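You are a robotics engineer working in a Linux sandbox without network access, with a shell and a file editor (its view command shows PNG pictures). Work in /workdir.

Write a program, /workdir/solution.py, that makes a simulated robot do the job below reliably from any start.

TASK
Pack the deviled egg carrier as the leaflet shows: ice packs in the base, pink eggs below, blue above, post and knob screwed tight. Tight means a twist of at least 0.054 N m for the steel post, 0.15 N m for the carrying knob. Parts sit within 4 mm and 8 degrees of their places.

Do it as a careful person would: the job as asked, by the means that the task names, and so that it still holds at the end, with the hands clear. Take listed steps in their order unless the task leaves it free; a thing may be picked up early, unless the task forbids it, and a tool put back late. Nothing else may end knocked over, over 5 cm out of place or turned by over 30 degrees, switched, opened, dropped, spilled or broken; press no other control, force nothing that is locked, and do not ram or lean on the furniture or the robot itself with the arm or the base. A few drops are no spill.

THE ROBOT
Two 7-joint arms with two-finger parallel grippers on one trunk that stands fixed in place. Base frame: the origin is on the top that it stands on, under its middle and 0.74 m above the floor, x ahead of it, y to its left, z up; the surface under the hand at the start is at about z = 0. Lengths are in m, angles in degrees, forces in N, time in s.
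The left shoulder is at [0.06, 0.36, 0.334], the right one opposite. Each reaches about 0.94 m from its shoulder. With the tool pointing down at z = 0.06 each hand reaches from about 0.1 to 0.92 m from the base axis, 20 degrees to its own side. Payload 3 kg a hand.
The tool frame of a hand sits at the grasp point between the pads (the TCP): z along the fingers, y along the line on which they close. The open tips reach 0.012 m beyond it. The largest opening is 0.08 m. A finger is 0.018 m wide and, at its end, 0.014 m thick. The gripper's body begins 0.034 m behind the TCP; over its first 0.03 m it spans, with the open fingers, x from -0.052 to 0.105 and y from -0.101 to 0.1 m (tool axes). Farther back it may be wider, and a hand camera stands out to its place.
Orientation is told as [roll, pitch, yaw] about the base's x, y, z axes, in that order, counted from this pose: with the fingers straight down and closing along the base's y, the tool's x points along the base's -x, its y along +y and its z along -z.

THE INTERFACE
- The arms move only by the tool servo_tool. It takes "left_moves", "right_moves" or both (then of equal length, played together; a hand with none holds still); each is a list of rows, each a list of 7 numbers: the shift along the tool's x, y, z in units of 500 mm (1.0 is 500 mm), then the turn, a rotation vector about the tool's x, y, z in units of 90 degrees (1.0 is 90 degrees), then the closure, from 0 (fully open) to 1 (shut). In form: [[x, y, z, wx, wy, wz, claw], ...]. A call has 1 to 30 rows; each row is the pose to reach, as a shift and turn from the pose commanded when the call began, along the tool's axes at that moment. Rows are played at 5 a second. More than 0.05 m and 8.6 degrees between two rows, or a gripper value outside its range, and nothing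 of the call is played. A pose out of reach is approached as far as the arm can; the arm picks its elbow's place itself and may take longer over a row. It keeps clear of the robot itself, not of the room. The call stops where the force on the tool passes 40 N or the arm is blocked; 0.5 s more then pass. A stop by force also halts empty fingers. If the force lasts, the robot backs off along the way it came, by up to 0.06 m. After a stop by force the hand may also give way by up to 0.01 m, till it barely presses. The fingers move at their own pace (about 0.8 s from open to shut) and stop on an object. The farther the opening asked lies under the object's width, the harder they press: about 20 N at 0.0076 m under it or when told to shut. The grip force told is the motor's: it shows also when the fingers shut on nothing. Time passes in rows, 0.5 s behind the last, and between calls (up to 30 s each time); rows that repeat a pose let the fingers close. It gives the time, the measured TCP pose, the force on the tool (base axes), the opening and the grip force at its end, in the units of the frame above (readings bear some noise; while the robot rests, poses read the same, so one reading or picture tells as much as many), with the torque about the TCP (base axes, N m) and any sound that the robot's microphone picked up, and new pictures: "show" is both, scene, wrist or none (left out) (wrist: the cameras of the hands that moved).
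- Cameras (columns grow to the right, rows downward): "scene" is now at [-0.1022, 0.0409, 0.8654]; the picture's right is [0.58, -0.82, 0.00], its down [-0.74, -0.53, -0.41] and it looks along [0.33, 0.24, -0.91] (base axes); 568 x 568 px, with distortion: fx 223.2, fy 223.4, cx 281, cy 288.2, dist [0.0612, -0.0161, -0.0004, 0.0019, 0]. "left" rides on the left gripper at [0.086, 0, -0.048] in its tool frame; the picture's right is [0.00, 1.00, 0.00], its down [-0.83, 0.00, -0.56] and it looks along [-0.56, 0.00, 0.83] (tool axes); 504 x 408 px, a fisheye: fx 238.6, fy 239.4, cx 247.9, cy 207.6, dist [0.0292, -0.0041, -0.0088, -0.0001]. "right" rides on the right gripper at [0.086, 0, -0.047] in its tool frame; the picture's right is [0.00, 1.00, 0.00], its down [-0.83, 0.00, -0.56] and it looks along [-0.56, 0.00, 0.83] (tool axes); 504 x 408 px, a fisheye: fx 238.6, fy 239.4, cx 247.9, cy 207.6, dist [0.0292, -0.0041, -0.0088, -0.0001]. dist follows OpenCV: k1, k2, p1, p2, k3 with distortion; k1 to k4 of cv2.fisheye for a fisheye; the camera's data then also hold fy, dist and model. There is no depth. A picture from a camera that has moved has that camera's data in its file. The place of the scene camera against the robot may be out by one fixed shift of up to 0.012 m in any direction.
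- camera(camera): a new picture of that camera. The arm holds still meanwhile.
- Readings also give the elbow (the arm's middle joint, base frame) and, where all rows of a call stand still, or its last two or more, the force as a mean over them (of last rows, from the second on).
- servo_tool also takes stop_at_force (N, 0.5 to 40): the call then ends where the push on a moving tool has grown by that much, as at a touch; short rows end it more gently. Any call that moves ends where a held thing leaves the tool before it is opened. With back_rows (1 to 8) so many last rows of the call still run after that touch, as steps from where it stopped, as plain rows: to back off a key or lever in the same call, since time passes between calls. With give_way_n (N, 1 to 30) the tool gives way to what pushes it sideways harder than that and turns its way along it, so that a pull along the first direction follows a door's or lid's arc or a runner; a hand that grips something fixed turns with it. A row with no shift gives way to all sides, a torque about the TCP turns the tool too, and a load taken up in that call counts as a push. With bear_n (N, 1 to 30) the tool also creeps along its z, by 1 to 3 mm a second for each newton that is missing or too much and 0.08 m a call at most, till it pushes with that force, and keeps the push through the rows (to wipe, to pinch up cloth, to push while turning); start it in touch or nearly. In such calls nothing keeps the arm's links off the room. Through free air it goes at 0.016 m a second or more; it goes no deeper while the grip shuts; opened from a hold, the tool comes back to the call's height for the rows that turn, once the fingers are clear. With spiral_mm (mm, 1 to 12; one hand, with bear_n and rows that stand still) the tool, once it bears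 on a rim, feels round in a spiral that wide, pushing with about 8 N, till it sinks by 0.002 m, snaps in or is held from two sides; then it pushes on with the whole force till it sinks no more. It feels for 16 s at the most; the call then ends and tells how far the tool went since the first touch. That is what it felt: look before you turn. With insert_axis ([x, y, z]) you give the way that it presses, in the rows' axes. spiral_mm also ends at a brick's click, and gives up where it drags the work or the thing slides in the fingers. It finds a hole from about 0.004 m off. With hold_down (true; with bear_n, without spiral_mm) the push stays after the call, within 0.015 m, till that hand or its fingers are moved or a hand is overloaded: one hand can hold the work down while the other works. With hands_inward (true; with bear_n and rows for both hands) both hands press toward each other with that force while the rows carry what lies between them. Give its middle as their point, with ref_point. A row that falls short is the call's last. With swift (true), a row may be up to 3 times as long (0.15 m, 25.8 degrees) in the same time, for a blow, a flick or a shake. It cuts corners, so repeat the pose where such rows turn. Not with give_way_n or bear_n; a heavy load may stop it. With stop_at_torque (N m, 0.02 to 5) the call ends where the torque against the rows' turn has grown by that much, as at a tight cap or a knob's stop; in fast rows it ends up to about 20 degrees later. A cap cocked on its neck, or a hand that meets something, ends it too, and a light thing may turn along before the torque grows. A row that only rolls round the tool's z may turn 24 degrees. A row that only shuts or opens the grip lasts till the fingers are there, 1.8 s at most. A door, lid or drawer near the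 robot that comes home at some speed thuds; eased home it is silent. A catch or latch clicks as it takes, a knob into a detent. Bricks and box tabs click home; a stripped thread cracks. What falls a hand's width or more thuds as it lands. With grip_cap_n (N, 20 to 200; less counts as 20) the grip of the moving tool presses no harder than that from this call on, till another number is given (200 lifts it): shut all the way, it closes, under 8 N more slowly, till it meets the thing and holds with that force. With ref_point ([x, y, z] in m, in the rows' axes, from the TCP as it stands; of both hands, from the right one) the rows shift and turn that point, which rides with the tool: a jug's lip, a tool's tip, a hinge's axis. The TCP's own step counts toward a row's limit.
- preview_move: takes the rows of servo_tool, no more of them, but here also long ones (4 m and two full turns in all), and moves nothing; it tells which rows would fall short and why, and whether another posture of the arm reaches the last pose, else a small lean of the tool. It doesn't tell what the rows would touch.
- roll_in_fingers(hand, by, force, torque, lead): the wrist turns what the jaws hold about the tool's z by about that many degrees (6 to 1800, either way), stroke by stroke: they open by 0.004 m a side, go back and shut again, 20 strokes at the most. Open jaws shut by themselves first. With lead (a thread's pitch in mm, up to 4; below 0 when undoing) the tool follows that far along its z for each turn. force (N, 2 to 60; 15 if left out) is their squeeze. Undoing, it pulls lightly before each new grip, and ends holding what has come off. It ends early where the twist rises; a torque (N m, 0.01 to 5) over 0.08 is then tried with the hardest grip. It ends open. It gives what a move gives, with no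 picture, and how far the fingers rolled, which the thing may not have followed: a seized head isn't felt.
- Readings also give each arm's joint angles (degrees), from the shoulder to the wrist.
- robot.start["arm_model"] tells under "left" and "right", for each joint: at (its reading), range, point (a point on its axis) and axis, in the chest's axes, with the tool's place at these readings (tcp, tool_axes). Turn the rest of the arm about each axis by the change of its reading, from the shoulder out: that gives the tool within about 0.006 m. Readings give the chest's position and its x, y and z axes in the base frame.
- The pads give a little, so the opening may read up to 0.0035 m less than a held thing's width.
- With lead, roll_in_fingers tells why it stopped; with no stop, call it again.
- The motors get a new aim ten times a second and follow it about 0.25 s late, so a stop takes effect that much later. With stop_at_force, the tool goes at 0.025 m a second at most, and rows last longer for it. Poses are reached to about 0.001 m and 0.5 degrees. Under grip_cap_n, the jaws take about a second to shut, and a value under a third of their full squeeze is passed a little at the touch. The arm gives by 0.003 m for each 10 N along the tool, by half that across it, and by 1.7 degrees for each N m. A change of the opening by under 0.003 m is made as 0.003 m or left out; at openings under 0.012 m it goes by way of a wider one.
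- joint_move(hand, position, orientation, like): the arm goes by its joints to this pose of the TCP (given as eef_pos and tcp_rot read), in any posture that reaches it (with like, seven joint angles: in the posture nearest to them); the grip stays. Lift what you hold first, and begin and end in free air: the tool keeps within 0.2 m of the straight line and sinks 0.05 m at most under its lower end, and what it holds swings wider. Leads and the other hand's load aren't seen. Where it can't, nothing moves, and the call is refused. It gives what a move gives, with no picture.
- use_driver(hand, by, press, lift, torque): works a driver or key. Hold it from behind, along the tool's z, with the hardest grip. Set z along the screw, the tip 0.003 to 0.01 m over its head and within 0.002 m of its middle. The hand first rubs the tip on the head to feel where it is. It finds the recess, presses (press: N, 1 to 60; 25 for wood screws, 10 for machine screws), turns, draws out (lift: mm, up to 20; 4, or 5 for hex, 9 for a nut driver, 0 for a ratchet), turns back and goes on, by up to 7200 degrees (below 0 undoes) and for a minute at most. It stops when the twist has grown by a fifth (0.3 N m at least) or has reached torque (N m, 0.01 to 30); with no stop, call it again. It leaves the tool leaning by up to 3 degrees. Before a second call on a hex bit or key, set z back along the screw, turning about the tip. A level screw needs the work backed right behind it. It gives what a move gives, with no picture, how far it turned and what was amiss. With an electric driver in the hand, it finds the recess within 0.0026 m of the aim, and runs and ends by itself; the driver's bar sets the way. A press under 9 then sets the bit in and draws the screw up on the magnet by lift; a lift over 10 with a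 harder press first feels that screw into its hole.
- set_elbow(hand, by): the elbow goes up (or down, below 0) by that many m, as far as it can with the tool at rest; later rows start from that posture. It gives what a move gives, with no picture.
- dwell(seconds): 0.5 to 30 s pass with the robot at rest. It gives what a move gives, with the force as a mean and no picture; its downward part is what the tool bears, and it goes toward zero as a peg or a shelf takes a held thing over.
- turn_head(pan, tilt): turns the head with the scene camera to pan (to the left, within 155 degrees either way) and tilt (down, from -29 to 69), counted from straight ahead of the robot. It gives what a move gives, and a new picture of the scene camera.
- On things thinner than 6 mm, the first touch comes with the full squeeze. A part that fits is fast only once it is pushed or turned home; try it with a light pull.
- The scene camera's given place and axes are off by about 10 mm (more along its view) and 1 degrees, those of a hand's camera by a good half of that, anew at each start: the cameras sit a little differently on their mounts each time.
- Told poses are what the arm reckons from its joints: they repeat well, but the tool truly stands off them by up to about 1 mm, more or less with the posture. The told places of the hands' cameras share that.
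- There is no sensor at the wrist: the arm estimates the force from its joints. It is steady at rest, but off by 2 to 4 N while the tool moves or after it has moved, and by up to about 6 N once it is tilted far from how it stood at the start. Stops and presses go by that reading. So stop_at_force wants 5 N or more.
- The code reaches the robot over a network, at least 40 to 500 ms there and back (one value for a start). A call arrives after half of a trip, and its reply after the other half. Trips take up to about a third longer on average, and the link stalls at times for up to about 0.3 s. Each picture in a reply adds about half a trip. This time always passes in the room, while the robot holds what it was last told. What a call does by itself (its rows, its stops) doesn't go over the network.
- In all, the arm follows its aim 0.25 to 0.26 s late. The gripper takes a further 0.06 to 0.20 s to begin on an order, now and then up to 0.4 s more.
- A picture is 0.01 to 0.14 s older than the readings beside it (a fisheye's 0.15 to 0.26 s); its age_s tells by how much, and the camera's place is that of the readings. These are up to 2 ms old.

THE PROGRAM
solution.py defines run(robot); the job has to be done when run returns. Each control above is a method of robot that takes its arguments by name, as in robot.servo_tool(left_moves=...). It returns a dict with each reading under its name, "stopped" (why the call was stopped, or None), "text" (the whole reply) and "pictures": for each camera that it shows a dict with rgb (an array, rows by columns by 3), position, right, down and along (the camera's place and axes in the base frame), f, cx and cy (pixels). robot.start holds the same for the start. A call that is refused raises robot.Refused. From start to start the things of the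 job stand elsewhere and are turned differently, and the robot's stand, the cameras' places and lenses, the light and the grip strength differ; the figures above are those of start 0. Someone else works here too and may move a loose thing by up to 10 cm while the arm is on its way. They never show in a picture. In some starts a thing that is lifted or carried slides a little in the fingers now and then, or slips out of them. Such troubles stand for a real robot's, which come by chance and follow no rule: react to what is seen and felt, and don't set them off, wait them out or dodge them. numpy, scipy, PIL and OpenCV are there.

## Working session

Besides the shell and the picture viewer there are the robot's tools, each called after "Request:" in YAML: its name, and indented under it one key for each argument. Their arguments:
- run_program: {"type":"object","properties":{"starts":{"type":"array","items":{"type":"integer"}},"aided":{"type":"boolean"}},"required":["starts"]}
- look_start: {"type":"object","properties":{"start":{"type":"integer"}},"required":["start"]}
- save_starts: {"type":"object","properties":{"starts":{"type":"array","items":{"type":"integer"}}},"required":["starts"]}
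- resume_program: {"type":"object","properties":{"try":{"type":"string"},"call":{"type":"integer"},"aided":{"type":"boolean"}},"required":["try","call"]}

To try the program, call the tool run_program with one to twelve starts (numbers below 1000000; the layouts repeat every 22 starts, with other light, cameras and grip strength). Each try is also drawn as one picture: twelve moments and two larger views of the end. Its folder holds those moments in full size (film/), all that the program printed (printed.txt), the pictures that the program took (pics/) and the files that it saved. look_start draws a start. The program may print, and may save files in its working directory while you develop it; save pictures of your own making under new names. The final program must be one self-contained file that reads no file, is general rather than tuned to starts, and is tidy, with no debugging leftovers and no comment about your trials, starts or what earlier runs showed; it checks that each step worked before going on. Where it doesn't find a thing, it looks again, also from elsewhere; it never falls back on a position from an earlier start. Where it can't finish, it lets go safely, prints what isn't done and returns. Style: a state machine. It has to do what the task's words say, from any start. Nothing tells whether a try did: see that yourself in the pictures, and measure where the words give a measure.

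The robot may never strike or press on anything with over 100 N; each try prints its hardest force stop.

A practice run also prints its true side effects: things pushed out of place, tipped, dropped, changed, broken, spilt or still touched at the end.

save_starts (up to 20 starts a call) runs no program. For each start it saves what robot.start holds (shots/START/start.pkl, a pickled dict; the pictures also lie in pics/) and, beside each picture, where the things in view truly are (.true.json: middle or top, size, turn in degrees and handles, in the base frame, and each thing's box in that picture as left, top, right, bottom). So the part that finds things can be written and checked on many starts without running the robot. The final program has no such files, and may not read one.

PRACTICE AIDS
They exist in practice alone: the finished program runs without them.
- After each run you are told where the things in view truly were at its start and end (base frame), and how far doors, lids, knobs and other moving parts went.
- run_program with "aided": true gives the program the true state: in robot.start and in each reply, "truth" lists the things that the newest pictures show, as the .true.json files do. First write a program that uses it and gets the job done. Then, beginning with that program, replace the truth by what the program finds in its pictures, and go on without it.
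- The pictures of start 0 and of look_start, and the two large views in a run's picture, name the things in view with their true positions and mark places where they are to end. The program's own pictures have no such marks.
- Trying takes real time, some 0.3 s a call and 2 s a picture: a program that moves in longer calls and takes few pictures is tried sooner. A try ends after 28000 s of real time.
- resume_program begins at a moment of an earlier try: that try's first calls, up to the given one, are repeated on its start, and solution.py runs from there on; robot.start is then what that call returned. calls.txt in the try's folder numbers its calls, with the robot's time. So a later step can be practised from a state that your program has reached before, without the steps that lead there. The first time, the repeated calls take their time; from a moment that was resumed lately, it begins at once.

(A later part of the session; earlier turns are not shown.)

Request:
run_program:
  starts: [0]

```text
start 0: the program ran to its end; ended at 4 s after 11 calls; force stops 0; side effects: none; picture: runs/006_start0/film.png
truly, at the start (base frame, m): carrier base middle [0.301, 0.43, 0.017], turned -89.0 degrees; ice pack middle [0.414, 0.416, 0.01], turned -83.0 degrees; ice pack middle [0.47, 0.419, 0.01], turned -90.0 degrees; egg tray middle [0.183, 0.202, 0.021], turned -4.0 degrees; pink deviled egg middle [0.382, 0.609, 0.026], turned 149.0 degrees; pink deviled egg middle [0.311, 0.766, 0.016], turned -42.0 degrees; pink deviled egg middle [0.298, 0.646, 0.026], turned 96.0 degrees; egg tray middle [0.424, 0.264, 0.021], turned -88.0 degrees; blue deviled egg middle [0.27, 0.562, 0.026], turned 85.0 degrees; blue deviled egg middle [0.144,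 0.465, 0.016], turned -64.0 degrees; blue deviled egg middle [0.168, 0.662, 0.016], turned -176.0 degrees; blue deviled egg middle [0.42, 0.535, 0.016], turned 173.0 degrees; clear cover middle [0.545, 0.069, 0.054], turned 107.0 degrees; steel post middle [0.238, 0.073, 0.066], turned -78.0 degrees; carrying knob middle [0.389, 0.041, 0.017], turned 161.0 degrees; blue dye cup middle [0.472, -0.143, 0.038], turned -90.0 degrees
truly, at the end (base frame, m): carrier base middle [0.301, 0.43, 0.017], turned -89.0 degrees; ice pack middle [0.414, 0.416, 0.01], turned -83.0 degrees; ice pack middle [0.47, 0.419, 0.01], turned -90.0 degrees; egg tray middle [0.183, 0.202, 0.021], turned -4.0 degrees; pink deviled egg middle [0.382, 0.609, 0.026], turned 149.0 degrees; pink deviled egg middle [0.311, 0.766, 0.016], turned -42.0 degrees; pink deviled egg middle [0.298, 0.646, 0.026], turned 96.0 degrees; egg tray middle [0.424, 0.264, 0.021], turned -88.0 degrees; blue deviled egg middle [0.27, 0.562, 0.026], turned 85.0 degrees; blue deviled egg middle [0.144, 0.465, 0.016], turned -64.0 degrees; blue deviled egg middle [0.168, 0.662, 0.016], turned -176.0 degrees; blue deviled egg middle [0.42, 0.535, 0.016], turned 173.0 degrees; clear cover middle [0.545, 0.069, 0.054], turned 107.0 degrees; steel post middle [0.238, 0.073, 0.066], turned -78.0 degrees; carrying knob middle [0.389, 0.041, 0.017], turned 161.0 degrees; blue dye cup middle [0.472, -0.143, 0.038], turned -90.0 degrees
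; no clear posture reaches the last pose from here)", 'left hand would fall short': "row 1, 2 (row 1: the arm would meet the robot's body; short by 0.18 m and 15.0 degrees; no clear posture reaches the last pose from here)", 'pictures': {}}
[0.144, 0.465, 0.016] -154
    0.73 {'stopped': None, 'text': 'left hand would fall short: row 1, 2 (row 1: joint 4 at its end (1 is at the shoulder); short by 0.173 m and 86.0 degrees; no clear posture reaches the last pose from here; it does with the tool turned by [-14.0, 5.0, 0.0] degrees about the base axes)', 'left hand would fall short': 'row 1, 2 (row 1: joint 4 at its end (1 is at the shoulder); short by 0.173 m and 86.0 degrees; no clear posture reaches the last pose from here; it does with the tool turned by [-14.0, 5.0, 0.0] degrees about the base axes)', 'pictures': {}}
[0.144, 0.465, 0.016] 116
    0.62 {'stopped': None, 'text': 'left hand would fall short: row 1, 2 (row 1: joint 2, 4 at its end (1 is at the shoulder); short by 0.171 m and 64.0 degrees; no clear posture reaches the last pose from here)', 'left hand would fall short': 'row 1, 2 (row 1: joint 2, 4 at its end (1 is at the shoulder); short by 0.171 m and 64.0 degrees; no clear posture reaches the last pose from here)', 'pictures': {}}
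[0.144, 0.465, 0.016] -64
    0.69 {'stopped': None, 'text': 'left hand would fall short: row 1, 2 (row 1: joint 4 at its end (1 is at the shoulder); short by 0.174 m and 36.0 degrees; no clear posture reaches the last pose from here)', 'left hand would fall short': 'row 1, 2 (row 1: joint 4 at its end (1 is at the shoulder); short by 0.174 m and 36.0 degrees; no clear posture reaches the last pose from here)', 'pictures': {}}
[0.183, 0.202, 0.03] 0
    0.45 {'stopped': None, 'text': "left hand would fall short: row 1, 2 (row 1: the arm would meet the robot's body; short by 0.209 m and 0.0 degrees; another posture of the arm reaches the last pose)", 'left hand would fall short': "row 1, 2 (row 1: the arm would meet the robot's body; short by 0.209 m and 0.0 degrees; another posture of the arm reaches the last pose)", 'pictures': {}}
    1.49 {'stopped': None, 'text': 'right hand would fall short: row 1, 2 (row 1: the arm would meet the other arm; short by 0.202 m and 6.0 degrees; no clear posture reaches the last pose from here)', 'right hand would fall short': 'row 1, 2 (row 1: the arm would meet the other arm; short by 0.202 m and 6.0 degrees; no clear posture reaches the last pose from here)', 'pictures': {}}
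```

View /workdir/v/a.png

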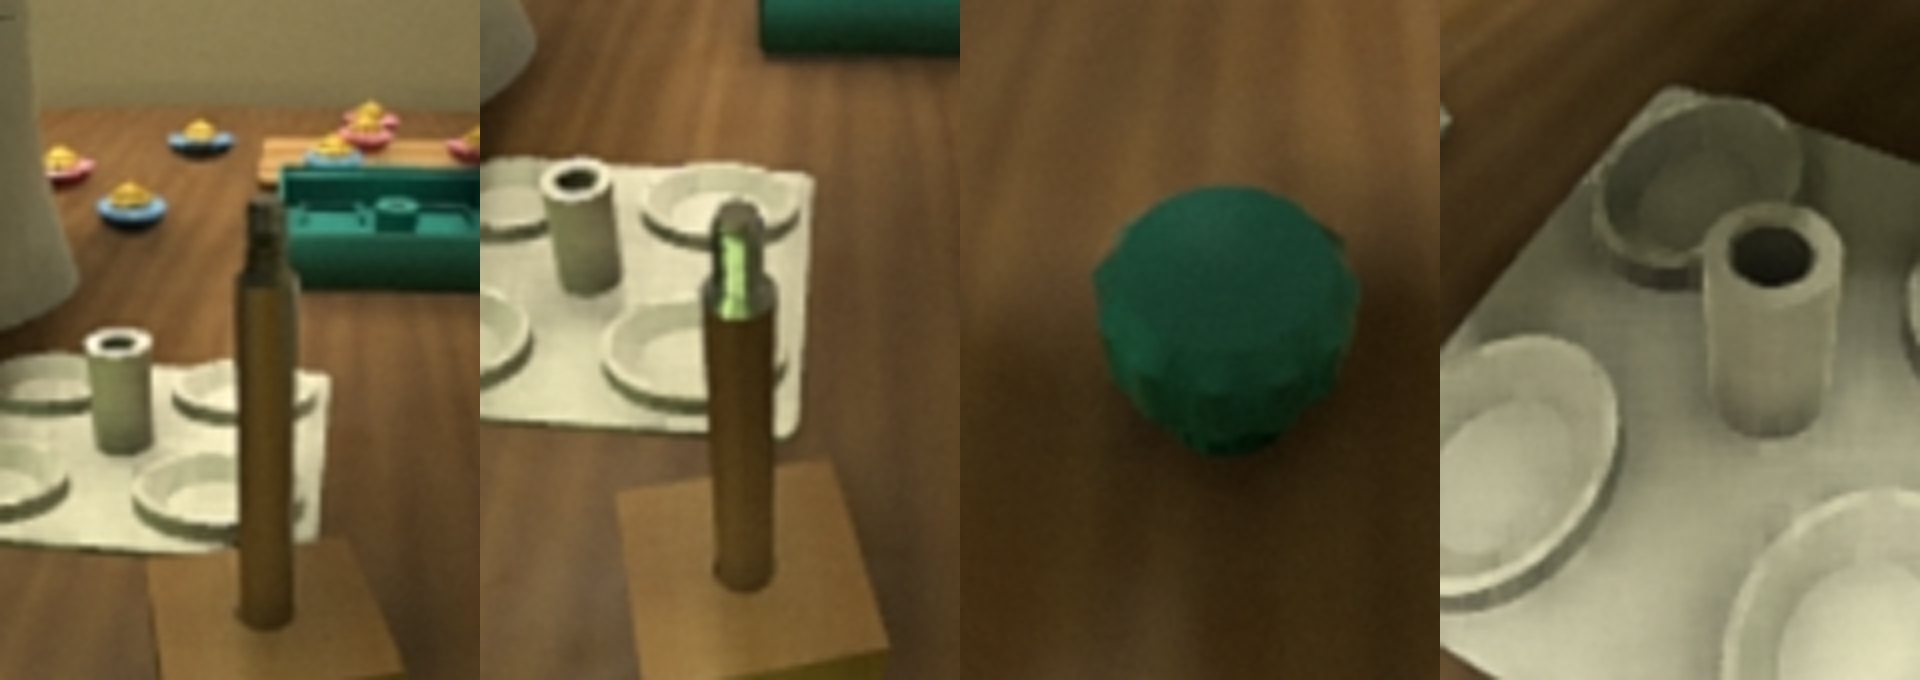

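```bash
cd /workdir; python3 - <<'E'
import re
for l in open('runs/006_start0/printed.txt'):
    m=re.search(r"'text': (['\"])(.*?)\1, '",l)
    print('    '+m.group(2) if m else l.rstrip())
E
python3 - <<'E'
import pickle,numpy as np
np.set_printoptions(precision=4,suppress=True,linewidth=150)
from scipy.spatial.transform import Rotation as Rot
for s in (0,3,7):
  st=pickle.load(open(f'/workdir/shots/{s}/start.pkl','rb'))
  for h in ('left','right'):
    m=st['arm_model'][h]
    P=np.array(m['point']);A=np.array(m['axis']);A/=np.linalg.norm(A,axis=1)[:,None];t=np.array(m['tcp']);T=np.array(m['tool_axes']).T
    # bring to zero
    for j in range(7):
        R=Rot.from_rotvec(A[j]*np.radians(-m['at'][j])).as_matrix(); c=P[j].copy()
        P[j+1:]=(P[j+1:]-c)@R.T+c; A[j+1:]=A[j+1:]@R.T; t=R@(t-c)+c; T=R@T
    print(s,h,m['at'],m['range'], st['chest position']);
    if s==0: print(np.hstack([P,A]));print(t,T.ravel())
E
```

```text
[0.301, 0.43, 0.02] 0
    left hand would fall short: row 1, 2 (row 1: joint 2, 4 at its end (1 is at the shoulder); short by 0.019 m and 0.0 degrees; another posture of the arm reaches the last pose)
[0.27, 0.4, 0.05] 0
    left hand would fall short: row 1, 2 (row 1: the arm would meet the robot's body; short by 0.076 m and 0.0 degrees; another posture of the arm reaches the last pose)
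[0.27, 0.4, 0.05] 90
    left hand would fall short: row 1, 2 (row 1: the arm would meet the robot's body; short by 0.076 m and 34.0 degrees; another posture of the arm reaches the last pose)
[0.27, 0.4, 0.05] 180
    left hand would fall short: row 1, 2 (row 1: the arm would meet the robot's body; short by 0.069 m and 61.0 degrees; another posture of the arm reaches the last pose)
[0.144, 0.465, 0.016] 26
    left hand would fall short: row 1, 2 (row 1: the arm would meet the robot's body; short by 0.18 m and 15.0 degrees; no clear posture reaches the last pose from here)
[0.144, 0.465, 0.016] -154
    left hand would fall short: row 1, 2 (row 1: joint 4 at its end (1 is at the shoulder); short by 0.173 m and 86.0 degrees; no clear posture reaches the last pose from here; it does with the tool turned by [-14.0, 5.0, 0.0] degrees about the base axes)
[0.144, 0.465, 0.016] 116
    left hand would fall short: row 1, 2 (row 1: joint 2, 4 at its end (1 is at the shoulder); short by 0.171 m and 64.0 degrees; no clear posture reaches the last pose from here)
[0.144, 0.465, 0.016] -64
    left hand would fall short: row 1, 2 (row 1: joint 4 at its end (1 is at the shoulder); short by 0.174 m and 36.0 degrees; no clear posture reaches the last pose from here)
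[0.183, 0.202, 0.03] 0
    left hand would fall short: row 1, 2 (row 1: the arm would meet the robot's body; short by 0.209 m and 0.0 degrees; another posture of the arm reaches the last pose)
    right hand would fall short: row 1, 2 (row 1: the arm would meet the other arm; short by 0.202 m and 6.0 degrees; no clear posture reaches the last pose from here)
0 left [-15.16, -39.87, 0.78, 157.38, 0.57, 62.52, -14.89] [[-164.0, 164.0], [-99.0, 99.0], [-164.0, 164.0], [6.0, 174.0], [-164.0, 164.0], [-33.0, 179.0], [-209.0, 119.0]] [-0.0002, -0.0, 0.334]
[[ 0.06    0.36    0.      0.      0.     -1.    ]
 [ 0.06    0.36    0.     -0.0001  1.      0.    ]
 [ 0.0601  0.36    0.316  -0.      0.     -1.    ]
 [ 0.1426  0.36    0.3161 -0.0001  1.     -0.    ]
 [ 0.0601  0.36    0.7001 -0.0001  0.0001 -1.    ]
 [ 0.0601  0.36    0.7001 -0.0002  1.      0.    ]
 [-0.0278  0.36    0.8071  0.      0.     -1.    ]]
[-0.0278  0.36    0.9071] [ 1.     -0.0002 -0.      0.0002  1.     -0.      0.      0.      1.    ]
0 right [1.29, 35.24, 49.25, 94.33, -29.11, 64.02, 58.42] [[-164.0, 164.0], [-99.0, 99.0], [-164.0, 164.0], [6.0, 174.0], [-164.0, 164.0], [-33.0, 179.0], [-209.0, 119.0]] [-0.0002, -0.0, 0.334]
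[[ 0.06   -0.36    0.      0.      0.      1.    ]
 [ 0.06   -0.36    0.      0.0001  1.      0.    ]
 [ 0.06   -0.36    0.316  -0.0001 -0.      1.    ]
 [ 0.1425 -0.3599  0.316   0.0001  1.      0.0001]
 [ 0.06   -0.36    0.7    -0.0001 -0.0001  1.    ]
 [ 0.06   -0.36    0.7     0.0001  1.      0.0001]
 [-0.028  -0.3601  0.807  -0.     -0.0001  1.    ]]
[-0.028 -0.36   0.907] [ 1.      0.0001 -0.     -0.0001  1.     -0.0001  0.      0.0001  1.    ]
3 left [-87.43, -22.63, -1.24, 140.96, -0.56, 61.65, -88.35] [[-164.0, 164.0], [-99.0, 99.0], [-164.0, 164.0], [6.0, 174.0], [-164.0, 164.0], [-33.0, 179.0], [-209.0, 119.0]] [0.0001, -0.0, 0.3341]
3 right [36.99, 13.34, 4.46, 110.29, -1.23, 56.39, 42.05] [[-164.0, 164.0], [-99.0, 99.0], [-164.0, 164.0], [6.0, 174.0], [-164.0, 164.0], [-33.0, 179.0], [-209.0, 119.0]] [0.0001, -0.0, 0.3341]
7 left [-21.91, -25.35, -0.62, 141.71, -0.28, 63.63, -22.33] [[-164.0, 164.0], [-99.0, 99.0], [-164.0, 164.0], [6.0, 174.0], [-164.0, 164.0], [-33.0, 179.0], [-209.0, 119.0]] [0.0002, 0.0002, 0.334]
7 right [37.66, 19.63, 4.04, 93.4, -1.48, 67.12, 42.03] [[-164.0, 164.0], [-99.0, 99.0], [-164.0, 164.0], [6.0, 174.0], [-164.0, 164.0], [-33.0, 179.0], [-209.0, 119.0]] [0.0002, 0.0002, 0.334]
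```

```bash
cd /workdir; cat > dev/kin.py <<'E'
import numpy as np
from scipy.spatial.transform import Rotation as Rot
R0=np.diag([-1.,1.,-1.])
def rpy(r,p,y): return Rot.from_euler('xyz',[r,p,y],degrees=True).as_matrix()@R0
def down(y): return rpy(0,0,y)
SH={'left':np.array([.06,.36,.334]),'right':np.array([.06,-.36,.334])}
SG={'left':np.array([-1,1,-1,1,-1,1,-1.]),'right':np.ones(7)}
LO=np.array([-164,-99,-164,6,-164,-33,-209.]);HI=np.array([164,99,164,174,164,179,119.])
def rz(a):
    c,s=np.cos(a),np.sin(a);M=np.zeros(np.shape(a)+(3,3));M[...,0,0]=c;M[...,0,1]=-s;M[...,1,0]=s;M[...,1,1]=c;M[...,2,2]=1;return M
def ry(a):
    c,s=np.cos(a),np.sin(a);M=np.zeros(np.shape(a)+(3,3));M[...,0,0]=c;M[...,0,2]=s;M[...,2,0]=-s;M[...,2,2]=c;M[...,1,1]=1;return M
OFF=np.array([[0,0,0],[0,0,0],[0,0,.316],[.0825,0,0],[-.0825,0,.384],[0,0,0],[-.088,0,0]])
def fk(h,q):
    q=np.radians(np.asarray(q,float)*SG[h]); R=np.broadcast_to(np.eye(3),q.shape[:-1]+(3,3)); p=np.broadcast_to(SH[h],q.shape[:-1]+(3,)); P=[];F=[]
    for j in range(7):
        p=p+R@OFF[j]; R=R@(rz if j%2==0 else ry)(q[...,j]); P.append(p);F.append(R)
    P.append(p+R[...,2]*.207);F.append(R)
    return np.stack(P,-2),np.stack(F,-3)
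def ik(h,p,R,step=3.,margin=0.,q7=None):
    if q7 is None: q7=np.arange(LO[6],HI[6]+.1,step)
    a7=np.radians(q7*SG[h][6])
    R6=R@rz(-a7); W=p-R[:,2]*.207+R6[...,0]*.088; v=W-SH[h]; d=np.linalg.norm(v,axis=1)
    l1,l2=np.hypot(.316,.0825),np.hypot(.384,.0825); b=np.arctan2(.0825,.316)+np.arctan2(.0825,.384)
    out=[]
    with np.errstate(invalid='ignore'):
        a4=np.pi+b-np.arccos((l1*l1+l2*l2-d*d)/(2*l1*l2))
        u3=np.array([.0825,0,.316])+ry(a4)@OFF[4]
        u4=np.einsum('nji,nj->ni',ry(a4),u3)
        v6=np.einsum('nji,nj->ni',R6,v)
        for s in (1,-1):
            a6=np.arctan2(-v6[:,0],v6[:,2])+s*np.arccos(u4[:,2]/np.hypot(v6[:,0],v6[:,2]))
            v5=np.einsum('nij,nj->ni',ry(a6),v6)
            a5=np.arctan2(-v5[:,1]*np.sign(u4[:,0]),v5[:,0]*np.sign(u4[:,0]))
            R3=R6@ry(-a6)@rz(-a5)@ry(-a4)
            for t in (1,-1):
                a2=t*np.arccos(np.clip(R3[:,2,2],-1,1)); a1=np.arctan2(t*R3[:,1,2],t*R3[:,0,2]); a3=np.arctan2(t*R3[:,2,1],-t*R3[:,2,0])
                q=np.degrees(np.stack([a1,a2,a3,a4,a5,a6,a7],1))*SG[h]
                q[:,5]=(q[:,5]+90)%360-90
                out.append(q[((q>=LO+margin)&(q<=HI-margin)).all(1)])
    return np.vstack(out)
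if __name__=='__main__':
    np.set_printoptions(precision=3,suppress=True,linewidth=150)
    P,F=fk('left',[-15.16, -39.87, 0.78, 157.38, 0.57, 62.52, -14.89]);print(P[-1],F[-1])
    P,F=fk('right',[1.29, 35.24, 49.25, 94.33, -29.11, 64.02, 58.42]);print(P[-1],F[-1])
    for p,y in [([.301,.43,.02],0),([.301,.43,.13],0),([.27,.40,.05],0),([.144,.465,.016],-154)]:
        Q=ik('left',np.array(p),down(y),10); P,F=fk('left',Q); print(p,y,np.abs(P[:,-1]-p).max(),np.abs(F[:,-1]-down(y)).max())
        for q,pp in zip(Q,P): print('  ',q.round(0),pp[3],pp[4])
E
python3 dev/kin.py
```

```text
[0.377 0.441 0.318] [[-1.     0.001 -0.001]
 [ 0.001  1.    -0.   ]
 [ 0.001 -0.    -1.   ]]
[0.563 0.083 0.251] [[-1.    -0.     0.001]
 [-0.     1.     0.001]
 [-0.001  0.001 -1.   ]]
[0.301, 0.43, 0.02] 0 3.885780586188048e-16 5.775828662748078e-16
   [ -18.   22.    8.  150.  159.   -9. -169.] [0.25  0.409 0.595] [0.387 0.413 0.227]
   [ -18.   22.   11.  151.  151.   -9. -159.] [0.249 0.406 0.596] [0.383 0.398 0.227]
   [ -19.   22.   14.  152.  143.   -8. -149.] [0.248 0.403 0.598] [0.376 0.385 0.227]
   [ -19.   21.   16.  154.  134.   -8. -139.] [0.246 0.4   0.599] [0.367 0.372 0.227]
   [ -18.   21.   17.  156.  126.   -7. -129.] [0.244 0.395 0.602] [0.356 0.362 0.227]
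   [ -16.   20.   17.  158.  118.   -6. -119.] [0.241 0.388 0.604] [0.344 0.353 0.227]
   [ -11.   19.   13.  160.  110.   -4. -109.] [0.238 0.376 0.608] [0.33  0.347 0.227]
   [  4.  17.  -0. 163. 103.   0. -99.] [0.233 0.348 0.611] [0.315 0.343 0.227]
   [ 50.  23. -41. 165. 100.  15. -89.] [0.217 0.257 0.601] [0.299 0.342 0.227]
   [ 85.  51. -65. 168. 105.  46. -79.] [0.156 0.1   0.507] [0.284 0.344 0.227]
   [102.  81. -64. 170. 114.  76. -69.] [0.068 0.034 0.35 ] [0.269 0.348 0.227]
   [-141.   93.   60.  171. -120.   89.   31.] [-0.14   0.611  0.274] [0.226 0.475 0.227]
   [-128.   68.   66.  169. -110.   64.   41.] [-0.068  0.648  0.419] [0.235 0.488 0.227]
   [-107.   37.   60.  167. -102.   32.   51.] [0.065 0.593 0.563] [0.246 0.498 0.227]
   [ -59.   18.   20.  164. -100.    6.   61.] [0.174 0.492 0.61 ] [0.258 0.507 0.227]
   [ -27.   18.   -8.  162. -106.   -2.   71.] [0.21 0.45 0.61] [0.272 0.513 0.227]
   [ -18.   19.  -15.  159. -114.   -5.   81.] [0.223 0.437 0.606] [0.287 0.517 0.227]
   [ -15.   20.  -17.  157. -122.   -7.   91.] [0.231 0.431 0.603] [0.303 0.518 0.227]
   [ -14.   21.  -16.  155. -130.   -8.  101.] [0.236 0.427 0.601] [0.318 0.516 0.227]
   [ -14.   22.  -15.  153. -138.   -8.  111.] [0.24  0.425 0.599] [0.333 0.512 0.227]
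   [ 162.  -21. -163.  156.  126.   -7. -129.] [0.244 0.395 0.602] [0.356 0.362 0.227]
   [ 164.  -20. -163.  158.  118.   -6. -119.] [0.241 0.388 0.604] [0.344 0.353 0.227]
   [-130.  -23.  139.  165.  100.   15.  -89.] [0.217 0.257 0.601] [0.299 0.342 0.227]
   [-95. -51. 115. 168. 105.  46. -79.] [0.156 0.1   0.507] [0.284 0.344 0.227]
   [-78. -81. 116. 170. 114.  76. -69.] [0.068 0.034 0.35 ] [0.269 0.348 0.227]
   [  39.  -93. -120.  171. -120.   89.   31.] [-0.14   0.611  0.274] [0.226 0.475 0.227]
   [  52.  -68. -114.  169. -110.   64.   41.] [-0.068  0.648  0.419] [0.235 0.488 0.227]
   [  73.  -37. -120.  167. -102.   32.   51.] [0.065 0.593 0.563] [0.246 0.498 0.227]
   [ 121.  -18. -160.  164. -100.    6.   61.] [0.174 0.492 0.61 ] [0.258 0.507 0.227]
   [-63.  35.  58. 165.  80. -30. -89.] [0.221 0.522 0.567] [0.299 0.342 0.227]
   [-49.  25.  47. 168.  75. -18. -79.] [0.225 0.458 0.598] [0.284 0.344 0.227]
   [-43.  21.  41. 170.  66. -15. -69.] [0.223 0.436 0.607] [0.269 0.348 0.227]
   [-39.  19.  36. 172.  55. -13. -59.] [0.219 0.425 0.612] [0.256 0.355 0.227]
   [  4.  18. -33. 173. -49. -13.  21.] [0.226 0.392 0.614] [0.219 0.462 0.227]
   [  8.  20. -38. 171. -60. -14.  31.] [0.233 0.387 0.61 ] [0.226 0.475 0.227]
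   [ 12.  22. -43. 169. -70. -16.  41.] [0.243 0.377 0.604] [0.235 0.488 0.227]
   [ 22.  28. -51. 167. -78. -22.  51.] [0.263 0.349 0.59 ] [0.246 0.498 0.227]
   [ 117.  -35. -122.  165.   80.  -30.  -89.] [0.221 0.522 0.567] [0.299 0.342 0.227]
   [ 131.  -25. -133.  168.   75.  -18.  -79.] [0.225 0.458 0.598] [0.284 0.344 0.227]
   [ 137.  -21. -139.  170.   66.  -15.  -69.] [0.223 0.436 0.607] [0.269 0.348 0.227]
   [ 141.  -19. -144.  172.   55.  -13.  -59.] [0.219 0.425 0.612] [0.256 0.355 0.227]
   [-158.  -28.  129.  167.  -78.  -22.   51.] [0.263 0.349 0.59 ] [0.246 0.498 0.227]
[0.301, 0.43, 0.13] 0 2.220446049250313e-16 4.533058495015674e-16
   [ -90.   10.   81.  153.  158.  -27. -169.] [0.141 0.429 0.643] [0.387 0.413 0.337]
   [ -94.   14.   87.  154.  149.  -29. -159.] [0.137 0.448 0.639] [0.383 0.398 0.337]
   [ -95.   19.   91.  155.  140.  -31. -149.] [0.133 0.47  0.633] [0.376 0.385 0.337]
   [  63.   22.  -93.  156. -135.  -33.  111.] [0.186 0.292 0.628] [0.333 0.512 0.337]
   [  90.  -10.  -99.  153.  158.  -27. -169.] [0.141 0.429 0.643] [0.387 0.413 0.337]
   [  86.  -14.  -93.  154.  149.  -29. -159.] [0.137 0.448 0.639] [0.383 0.398 0.337]
   [  85.  -19.  -89.  155.  140.  -31. -149.] [0.133 0.47  0.633] [0.376 0.385 0.337]
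   [-117.  -22.   87.  156. -135.  -33.  111.] [0.186 0.292 0.628] [0.333 0.512 0.337]
[0.27, 0.4, 0.05] 0 3.885780586188048e-16 9.877868461071229e-16
   [ -17.   14.   12.  157.  164.  -10. -169.] [0.211 0.388 0.622] [0.356 0.383 0.257]
   [ -19.   14.   17.  158.  156.  -10. -159.] [0.21  0.387 0.623] [0.352 0.368 0.257]
   [ -22.   13.   22.  159.  148.  -10. -149.] [0.208 0.386 0.624] [0.345 0.355 0.257]
   [ -25.   13.   28.  161.  141.  -10. -139.] [0.206 0.386 0.625] [0.336 0.342 0.257]
   [ -28.   13.   33.  163.  133.  -10. -129.] [0.203 0.386 0.626] [0.325 0.332 0.257]
   [ -32.   13.   38.  164.  125.  -10. -119.] [0.2   0.386 0.628] [0.313 0.323 0.257]
   [ -35.   12.   44.  167.  116.  -10. -109.] [0.196 0.387 0.63 ] [0.299 0.317 0.257]
   [-40.  12.  49. 169. 107. -10. -99.] [0.192 0.389 0.631] [0.284 0.313 0.257]
   [-47.  13.  56. 171.  98. -11. -89.] [0.188 0.396 0.632] [0.268 0.312 0.257]
   [  22.   12.  -53.  171. -101.  -10.   71.] [0.192 0.378 0.632] [0.241 0.483 0.257]
   [  17.   12.  -47.  168. -111.  -10.   81.] [0.195 0.383 0.631] [0.256 0.487 0.257]
   [  12.   13.  -42.  166. -119.  -10.   91.] [0.198 0.386 0.629] [0.272 0.488 0.257]
   [   9.   13.  -36.  164. -127.  -10.  101.] [0.201 0.388 0.627] [0.287 0.486 0.257]
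   [   6.   13.  -31.  162. -136.  -10.  111.] [0.204 0.389 0.626] [0.302 0.482 0.257]
   [ 161.  -14. -163.  158.  156.  -10. -159.] [0.21  0.387 0.623] [0.352 0.368 0.257]
   [ 158.  -13. -158.  159.  148.  -10. -149.] [0.208 0.386 0.624] [0.345 0.355 0.257]
   [ 155.  -13. -152.  161.  141.  -10. -139.] [0.206 0.386 0.625] [0.336 0.342 0.257]
   [ 152.  -13. -147.  163.  133.  -10. -129.] [0.203 0.386 0.626] [0.325 0.332 0.257]
   [ 148.  -13. -142.  164.  125.  -10. -119.] [0.2   0.386 0.628] [0.313 0.323 0.257]
   [ 145.  -12. -136.  167.  116.  -10. -109.] [0.196 0.387 0.63 ] [0.299 0.317 0.257]
   [ 140.  -12. -131.  169.  107.  -10.  -99.] [0.192 0.389 0.631] [0.284 0.313 0.257]
   [ 133.  -13. -124.  171.   98.  -11.  -89.] [0.188 0.396 0.632] [0.268 0.312 0.257]
   [-158.  -12.  127.  171. -101.  -10.   71.] [0.192 0.378 0.632] [0.241 0.483 0.257]
   [-163.  -12.  133.  168. -111.  -10.   81.] [0.195 0.383 0.631] [0.256 0.487 0.257]
[0.144, 0.465, 0.016] -154 2.7755575615628914e-16 4.586801895442146e-16
   [-100.   17.   22.  173. -144.   11.  -89.] [0.06  0.53  0.613] [0.107 0.545 0.223]
   [ -89.   17.   15.  171. -149.    9.  -79.] [0.084 0.528 0.613] [0.121 0.55  0.223]
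   [ -80.   17.   11.  170. -155.    7.  -69.] [0.104 0.524 0.613] [0.136 0.553 0.223]
   [ -72.   17.    7.  169. -161.    6.  -59.] [0.121 0.518 0.613] [0.152 0.553 0.223]
   [-28.  17.  -8. 169. 159.   6.  11.] [0.203 0.45  0.613] [0.229 0.488 0.223]
   [-20.  17. -12. 170. 153.   8.  21.] [0.212 0.434 0.613] [0.232 0.473 0.223]
   [-11.  17. -17. 172. 148.   9.  31.] [0.22  0.414 0.613] [0.232 0.457 0.223]
   [  1.  18. -24. 173. 143.  12.  41.] [0.228 0.391 0.612] [0.229 0.442 0.223]
   [  80.  -17. -158.  173. -144.   11.  -89.] [0.06  0.53  0.613] [0.107 0.545 0.223]
```

```bash
cd /workdir; cat > dev/cam.py <<'E'
import numpy as np, cv2, pickle
from scipy.spatial.transform import Rotation as Rot
class View:
    def __init__(s,pic,fix=None):
        s.pic=pic; s.rgb=np.asarray(pic['rgb']); s.p0=np.array(pic['position'],float)
        s.R0=Rot.from_matrix(np.array([pic['right'],pic['down'],pic['along']],float).T).as_matrix()
        s.f=np.array([pic['f'],pic['fy']]); s.c=np.array([pic['cx'],pic['cy']]); s.k=np.array(pic['dist'],float); s.fish=pic['model']=='fisheye'
        s.set(np.zeros(6) if fix is None else fix)
    def set(s,fix):
        s.p=s.p0+s.R0@fix[:3]; s.R=s.R0@Rot.from_rotvec(fix[3:]).as_matrix()
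    def project(s,P):
        X=(np.asarray(P,float)-s.p)@s.R; k=s.k
        if s.fish:
            r=np.hypot(X[...,0],X[...,1])+1e-12; t=np.arctan2(r,X[...,2]); t2=np.minimum(t,1.45)**2
            return X[...,:2]*(t*(1+t2*(k[0]+t2*(k[1]+t2*(k[2]+t2*k[3]))))/r)[...,None]*s.f+s.c
        x,y=X[...,0]/X[...,2],X[...,1]/X[...,2]; r2=x*x+y*y; g=1+r2*(k[0]+r2*(k[1]+r2*k[4]))
        return np.stack([x*g+2*k[2]*x*y+k[3]*(r2+2*x*x),y*g+k[2]*(r2+2*y*y)+2*k[3]*x*y],-1)*s.f+s.c
    def ray(s,uv):
        d=(np.asarray(uv,float)-s.c)/s.f; k=s.k
        if s.fish:
            td=np.linalg.norm(d,axis=-1)+1e-12; t=td.copy()
            for _ in range(8):
                t2=t*t; t=td/(1+t2*(k[0]+t2*(k[1]+t2*(k[2]+t2*k[3]))))
            X=np.concatenate([d*(np.sin(t)/td)[...,None],np.cos(t)[...,None]],-1)
        else:
            u=cv2.undistortPoints(d.reshape(-1,1,2),np.eye(3),k).reshape(d.shape); X=np.concatenate([u,np.ones(d.shape[:-1]+(1,))],-1); X/=np.linalg.norm(X,axis=-1,keepdims=True)
        return X@s.R.T
    def on(s,uv,z=0.):
        r=s.ray(uv); return s.p+r*((z-s.p[2])/r[...,2])[...,None]
def load(f,cam=None,fix=None):
    r=pickle.load(open(f,'rb')); p=r['pictures']; return View(p[cam] if cam else list(p.values())[0],fix)
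E
cat > dev/ba0.py <<'E'
import sys; sys.path.insert(0,'dev')
from cam import *
from scipy.optimize import least_squares
import itertools
np.set_printoptions(precision=4,suppress=True,linewidth=150)
R='runs/005_start0/'
def calib(names):
    V=[load(R+n+'.pkl') for n in names]
    sift=cv2.SIFT_create(contrastThreshold=.015,enable_precise_upscale=True); F=[]
    for v in V:
        m=np.zeros(v.rgb.shape[:2],np.uint8); cv2.circle(m,(248,207),250,255,-1); m[280:,:180]=0; m[280:,325:]=0
        k,d=sift.detectAndCompute(cv2.cvtColor(v.rgb,cv2.COLOR_RGB2GRAY),m); F.append((np.array([x.pt for x in k]),d,np.array([x.size for x in k])))
    M=[]
    for i,j in itertools.combinations(range(len(V)),2):
        mm=[a for a,b in cv2.BFMatcher().knnMatch(F[i][1],F[j][1],k=2) if a.distance<.7*b.distance and F[i][2][a.queryIdx]<8]
        if len(mm)>4: M.append((i,j,F[i][0][[a.queryIdx for a in mm]],F[j][0][[a.trainIdx for a in mm]]))
    def res(x):
        for v in V: v.set(x)
        o=[]
        for i,j,a,b in M:
            ra,rb=V[i].ray(a),V[j].ray(b); t=V[j].p-V[i].p
            o.append((np.cross(ra,rb)@t)/np.sqrt((np.cross(ra,t)**2).sum(1)+(np.cross(rb,t)**2).sum(1))*240)
        return np.concatenate(o)
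    x=np.zeros(6)
    for s in (4,2,1,.5,.3): x=least_squares(res,x,loss='cauchy',f_scale=s,x_scale=.01).x
    r=res(x); print(len(r),(abs(r)<.5).sum(),np.median(abs(r)),x[:3]*1000,np.degrees(x[3:])); return x
xl=calib('leaf1 leaf2 base1 base2 base3 ice1 tray1 tray2 egg0 egg1 egg2'.split())
calib('leaf1 base1 base3 tray1 tray2 egg0 egg2'.split())
xr=calib('post1 post2 post3 knob0 knob1 knob2 cover1 cover2 cover3'.split())
pickle.dump((xl,xr),open('dev/fix0.pkl','wb'))
v=load('shots/0/start.pkl','left',xl)
print('corner',v.on([417,261]), 'leaflet',v.on([503-371/2.5,407-503/2.5]),v.on([503-932/2.5,407-507/2.5]),'wall',v.on([503-55/2.5,407-830/2.5]))
E
python3 dev/ba0.py
```

```text
1815 583 7.857128403426402 [ 3.7194 -2.2851 15.5796] [-0.4211  1.0472  0.3989]
550 111 23.914212803342366 [ 3.68   -3.2236 16.2828] [-0.4703  0.9614  0.3932]
789 271 1.1386600368156223 [-3.8579 -7.7576 -0.691 ] [-0.3901  0.2657 -0.8487]
corner [0.7233 0.9176 0.    ] leaflet [0.539  0.6581 0.    ] [0.5308 0.2302 0.    ] wall [0.2323 0.9073 0.    ]
```

```bash
cd /workdir; cat >> dev/cam.py <<'E'
def ortho(v,c,yaw,z,half,res):
    n=int(2*half/res); g=(np.arange(n)-(n-1)/2)*res; a=np.radians(yaw)
    X,Y=np.meshgrid(g,-g); P=np.stack([c[0]+X*np.cos(a)-Y*np.sin(a),c[1]+X*np.sin(a)+Y*np.cos(a),np.full_like(X,z)],-1)
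    uv=v.project(P).astype(np.float32); return cv2.remap(v.rgb,uv[...,0],uv[...,1],cv2.INTER_CUBIC)
def grid(im,half,res,step=.01):
    im=im.copy(); n=im.shape[0]
    for k in range(-int(half/step),int(half/step)+1):
        u=int(round((n-1)/2+k*step/res))
        for j in range(-int(half/step),int(half/step)+1):
            w=int(round((n-1)/2+j*step/res)); cv2.circle(im,(u,w),2 if k%5==0 and j%5==0 else 1,(255,0,0),-1)
    return im
def sheet(ims,out,cols=2):
    h=max(i.shape[0] for i in ims); w=max(i.shape[1] for i in ims); cols=min(cols,len(ims)); rows=-(-len(ims)//cols)
    o=np.zeros((h*rows,w*cols,3),np.uint8)
    for k,i in enumerate(ims): o[k//cols*h:k//cols*h+i.shape[0],k%cols*w:k%cols*w+i.shape[1]]=i
    cv2.imwrite(out,o[...,::-1])
E
python3 - <<'E'
import sys; sys.path.insert(0,'dev')
from cam import *
xl,xr=pickle.load(open('dev/fix0.pkl','rb')); R='runs/005_start0/'
ims=[]
for n,z in (('base3',.034),('base3',.003),('base1',.034),('base1',.003)):
    ims.append(grid(ortho(load(R+n+'.pkl',None,xl),(.301,.43),-89,z,.085,.00025),.085,.00025))
sheet(ims,'v/a.png')
E
```

```text
(no output)
```

View /workdir/v/a.png

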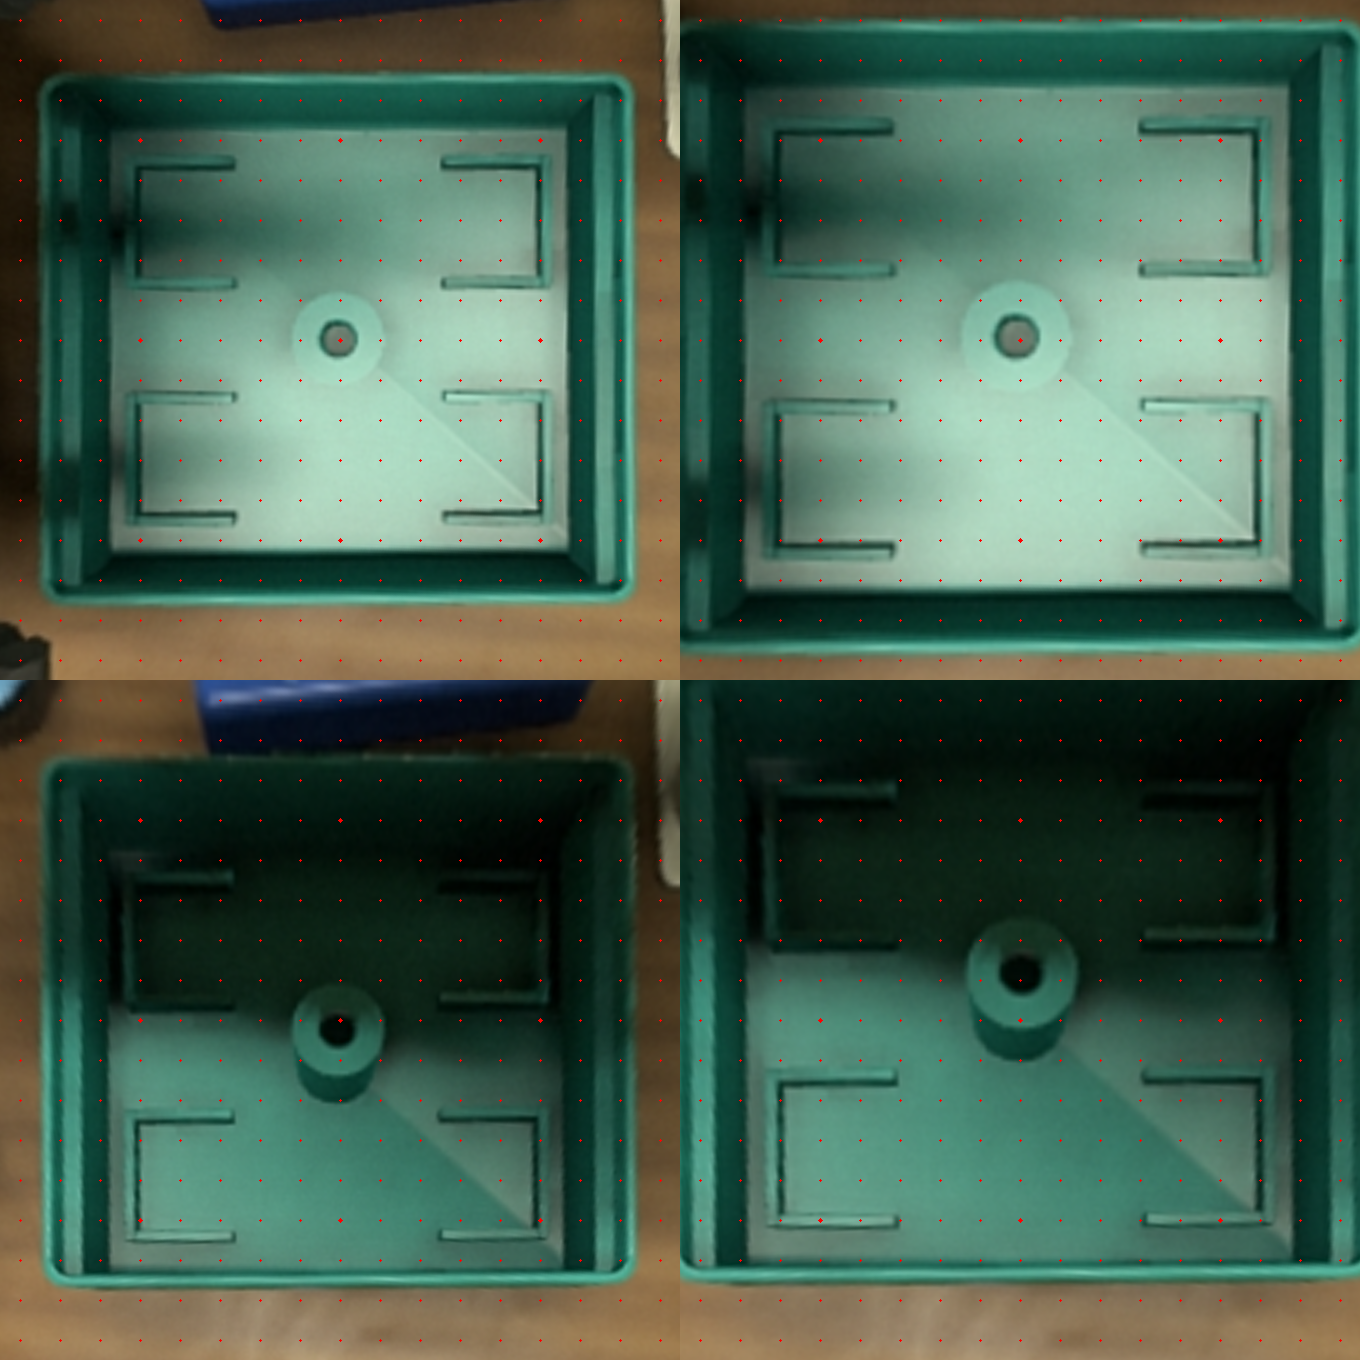

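```bash
cd /workdir; python3 - <<'E'
import sys; sys.path.insert(0,'dev')
from cam import *
xl,xr=pickle.load(open('dev/fix0.pkl','rb')); R='runs/005_start0/'
ims=[]
for n,z in (('tray1',.009),('tray2',.009)):
    ims.append(grid(ortho(load(R+n+'.pkl',None,xl),(.424,.264),-88,z,.08,.00025),.08,.00025))
sheet(ims,'v/a.png')
def side(v,c,half,res,zc):
    d=np.array([c[0]-v.p[0],c[1]-v.p[1],0]);d/=np.linalg.norm(d); r=np.array([d[1],-d[0],0])
    n=int(2*half/res); g=(np.arange(n)-(n-1)/2)*res; X,Z=np.meshgrid(g,-g)
    P=np.array([c[0],c[1],zc])+X[...,None]*r+Z[...,None]*np.array([0,0,1.])
    uv=v.project(P).astype(np.float32); return grid(cv2.remap(v.rgb,uv[...,0],uv[...,1],cv2.INTER_CUBIC),half,res)
ims=[]
for n,z in (('egg1',.03),('egg2',.03)):
    ims.append(grid(ortho(load(R+n+'.pkl',None,xl),(.382,.609),149,z,.04,.0002),.04,.0002))
ims.append(side(load(R+'tray1.pkl',None,xl),(.424,.264),.04,.0002,.03))
ims.append(side(load(R+'post2.pkl',None,xr),(.238,.073),.04,.0002,.1))
ims.append(side(load(R+'post2.pkl',None,xr),(.238,.073),.04,.0002,.02))
ims.append(side(load(R+'post2.pkl',None,xr),(.389,.041),.04,.0002,.02))
ims.append(side(load(R+'post2.pkl',None,xr),(.144,.465),.04,.0002,.02))
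ims.append(grid(ortho(load(R+'cover3.pkl',None,xr),(.545,.069),107,.107,.04,.0002),.04,.0002))
sheet(ims,'v/b.png',4)
E
```

```text
(no output)
```

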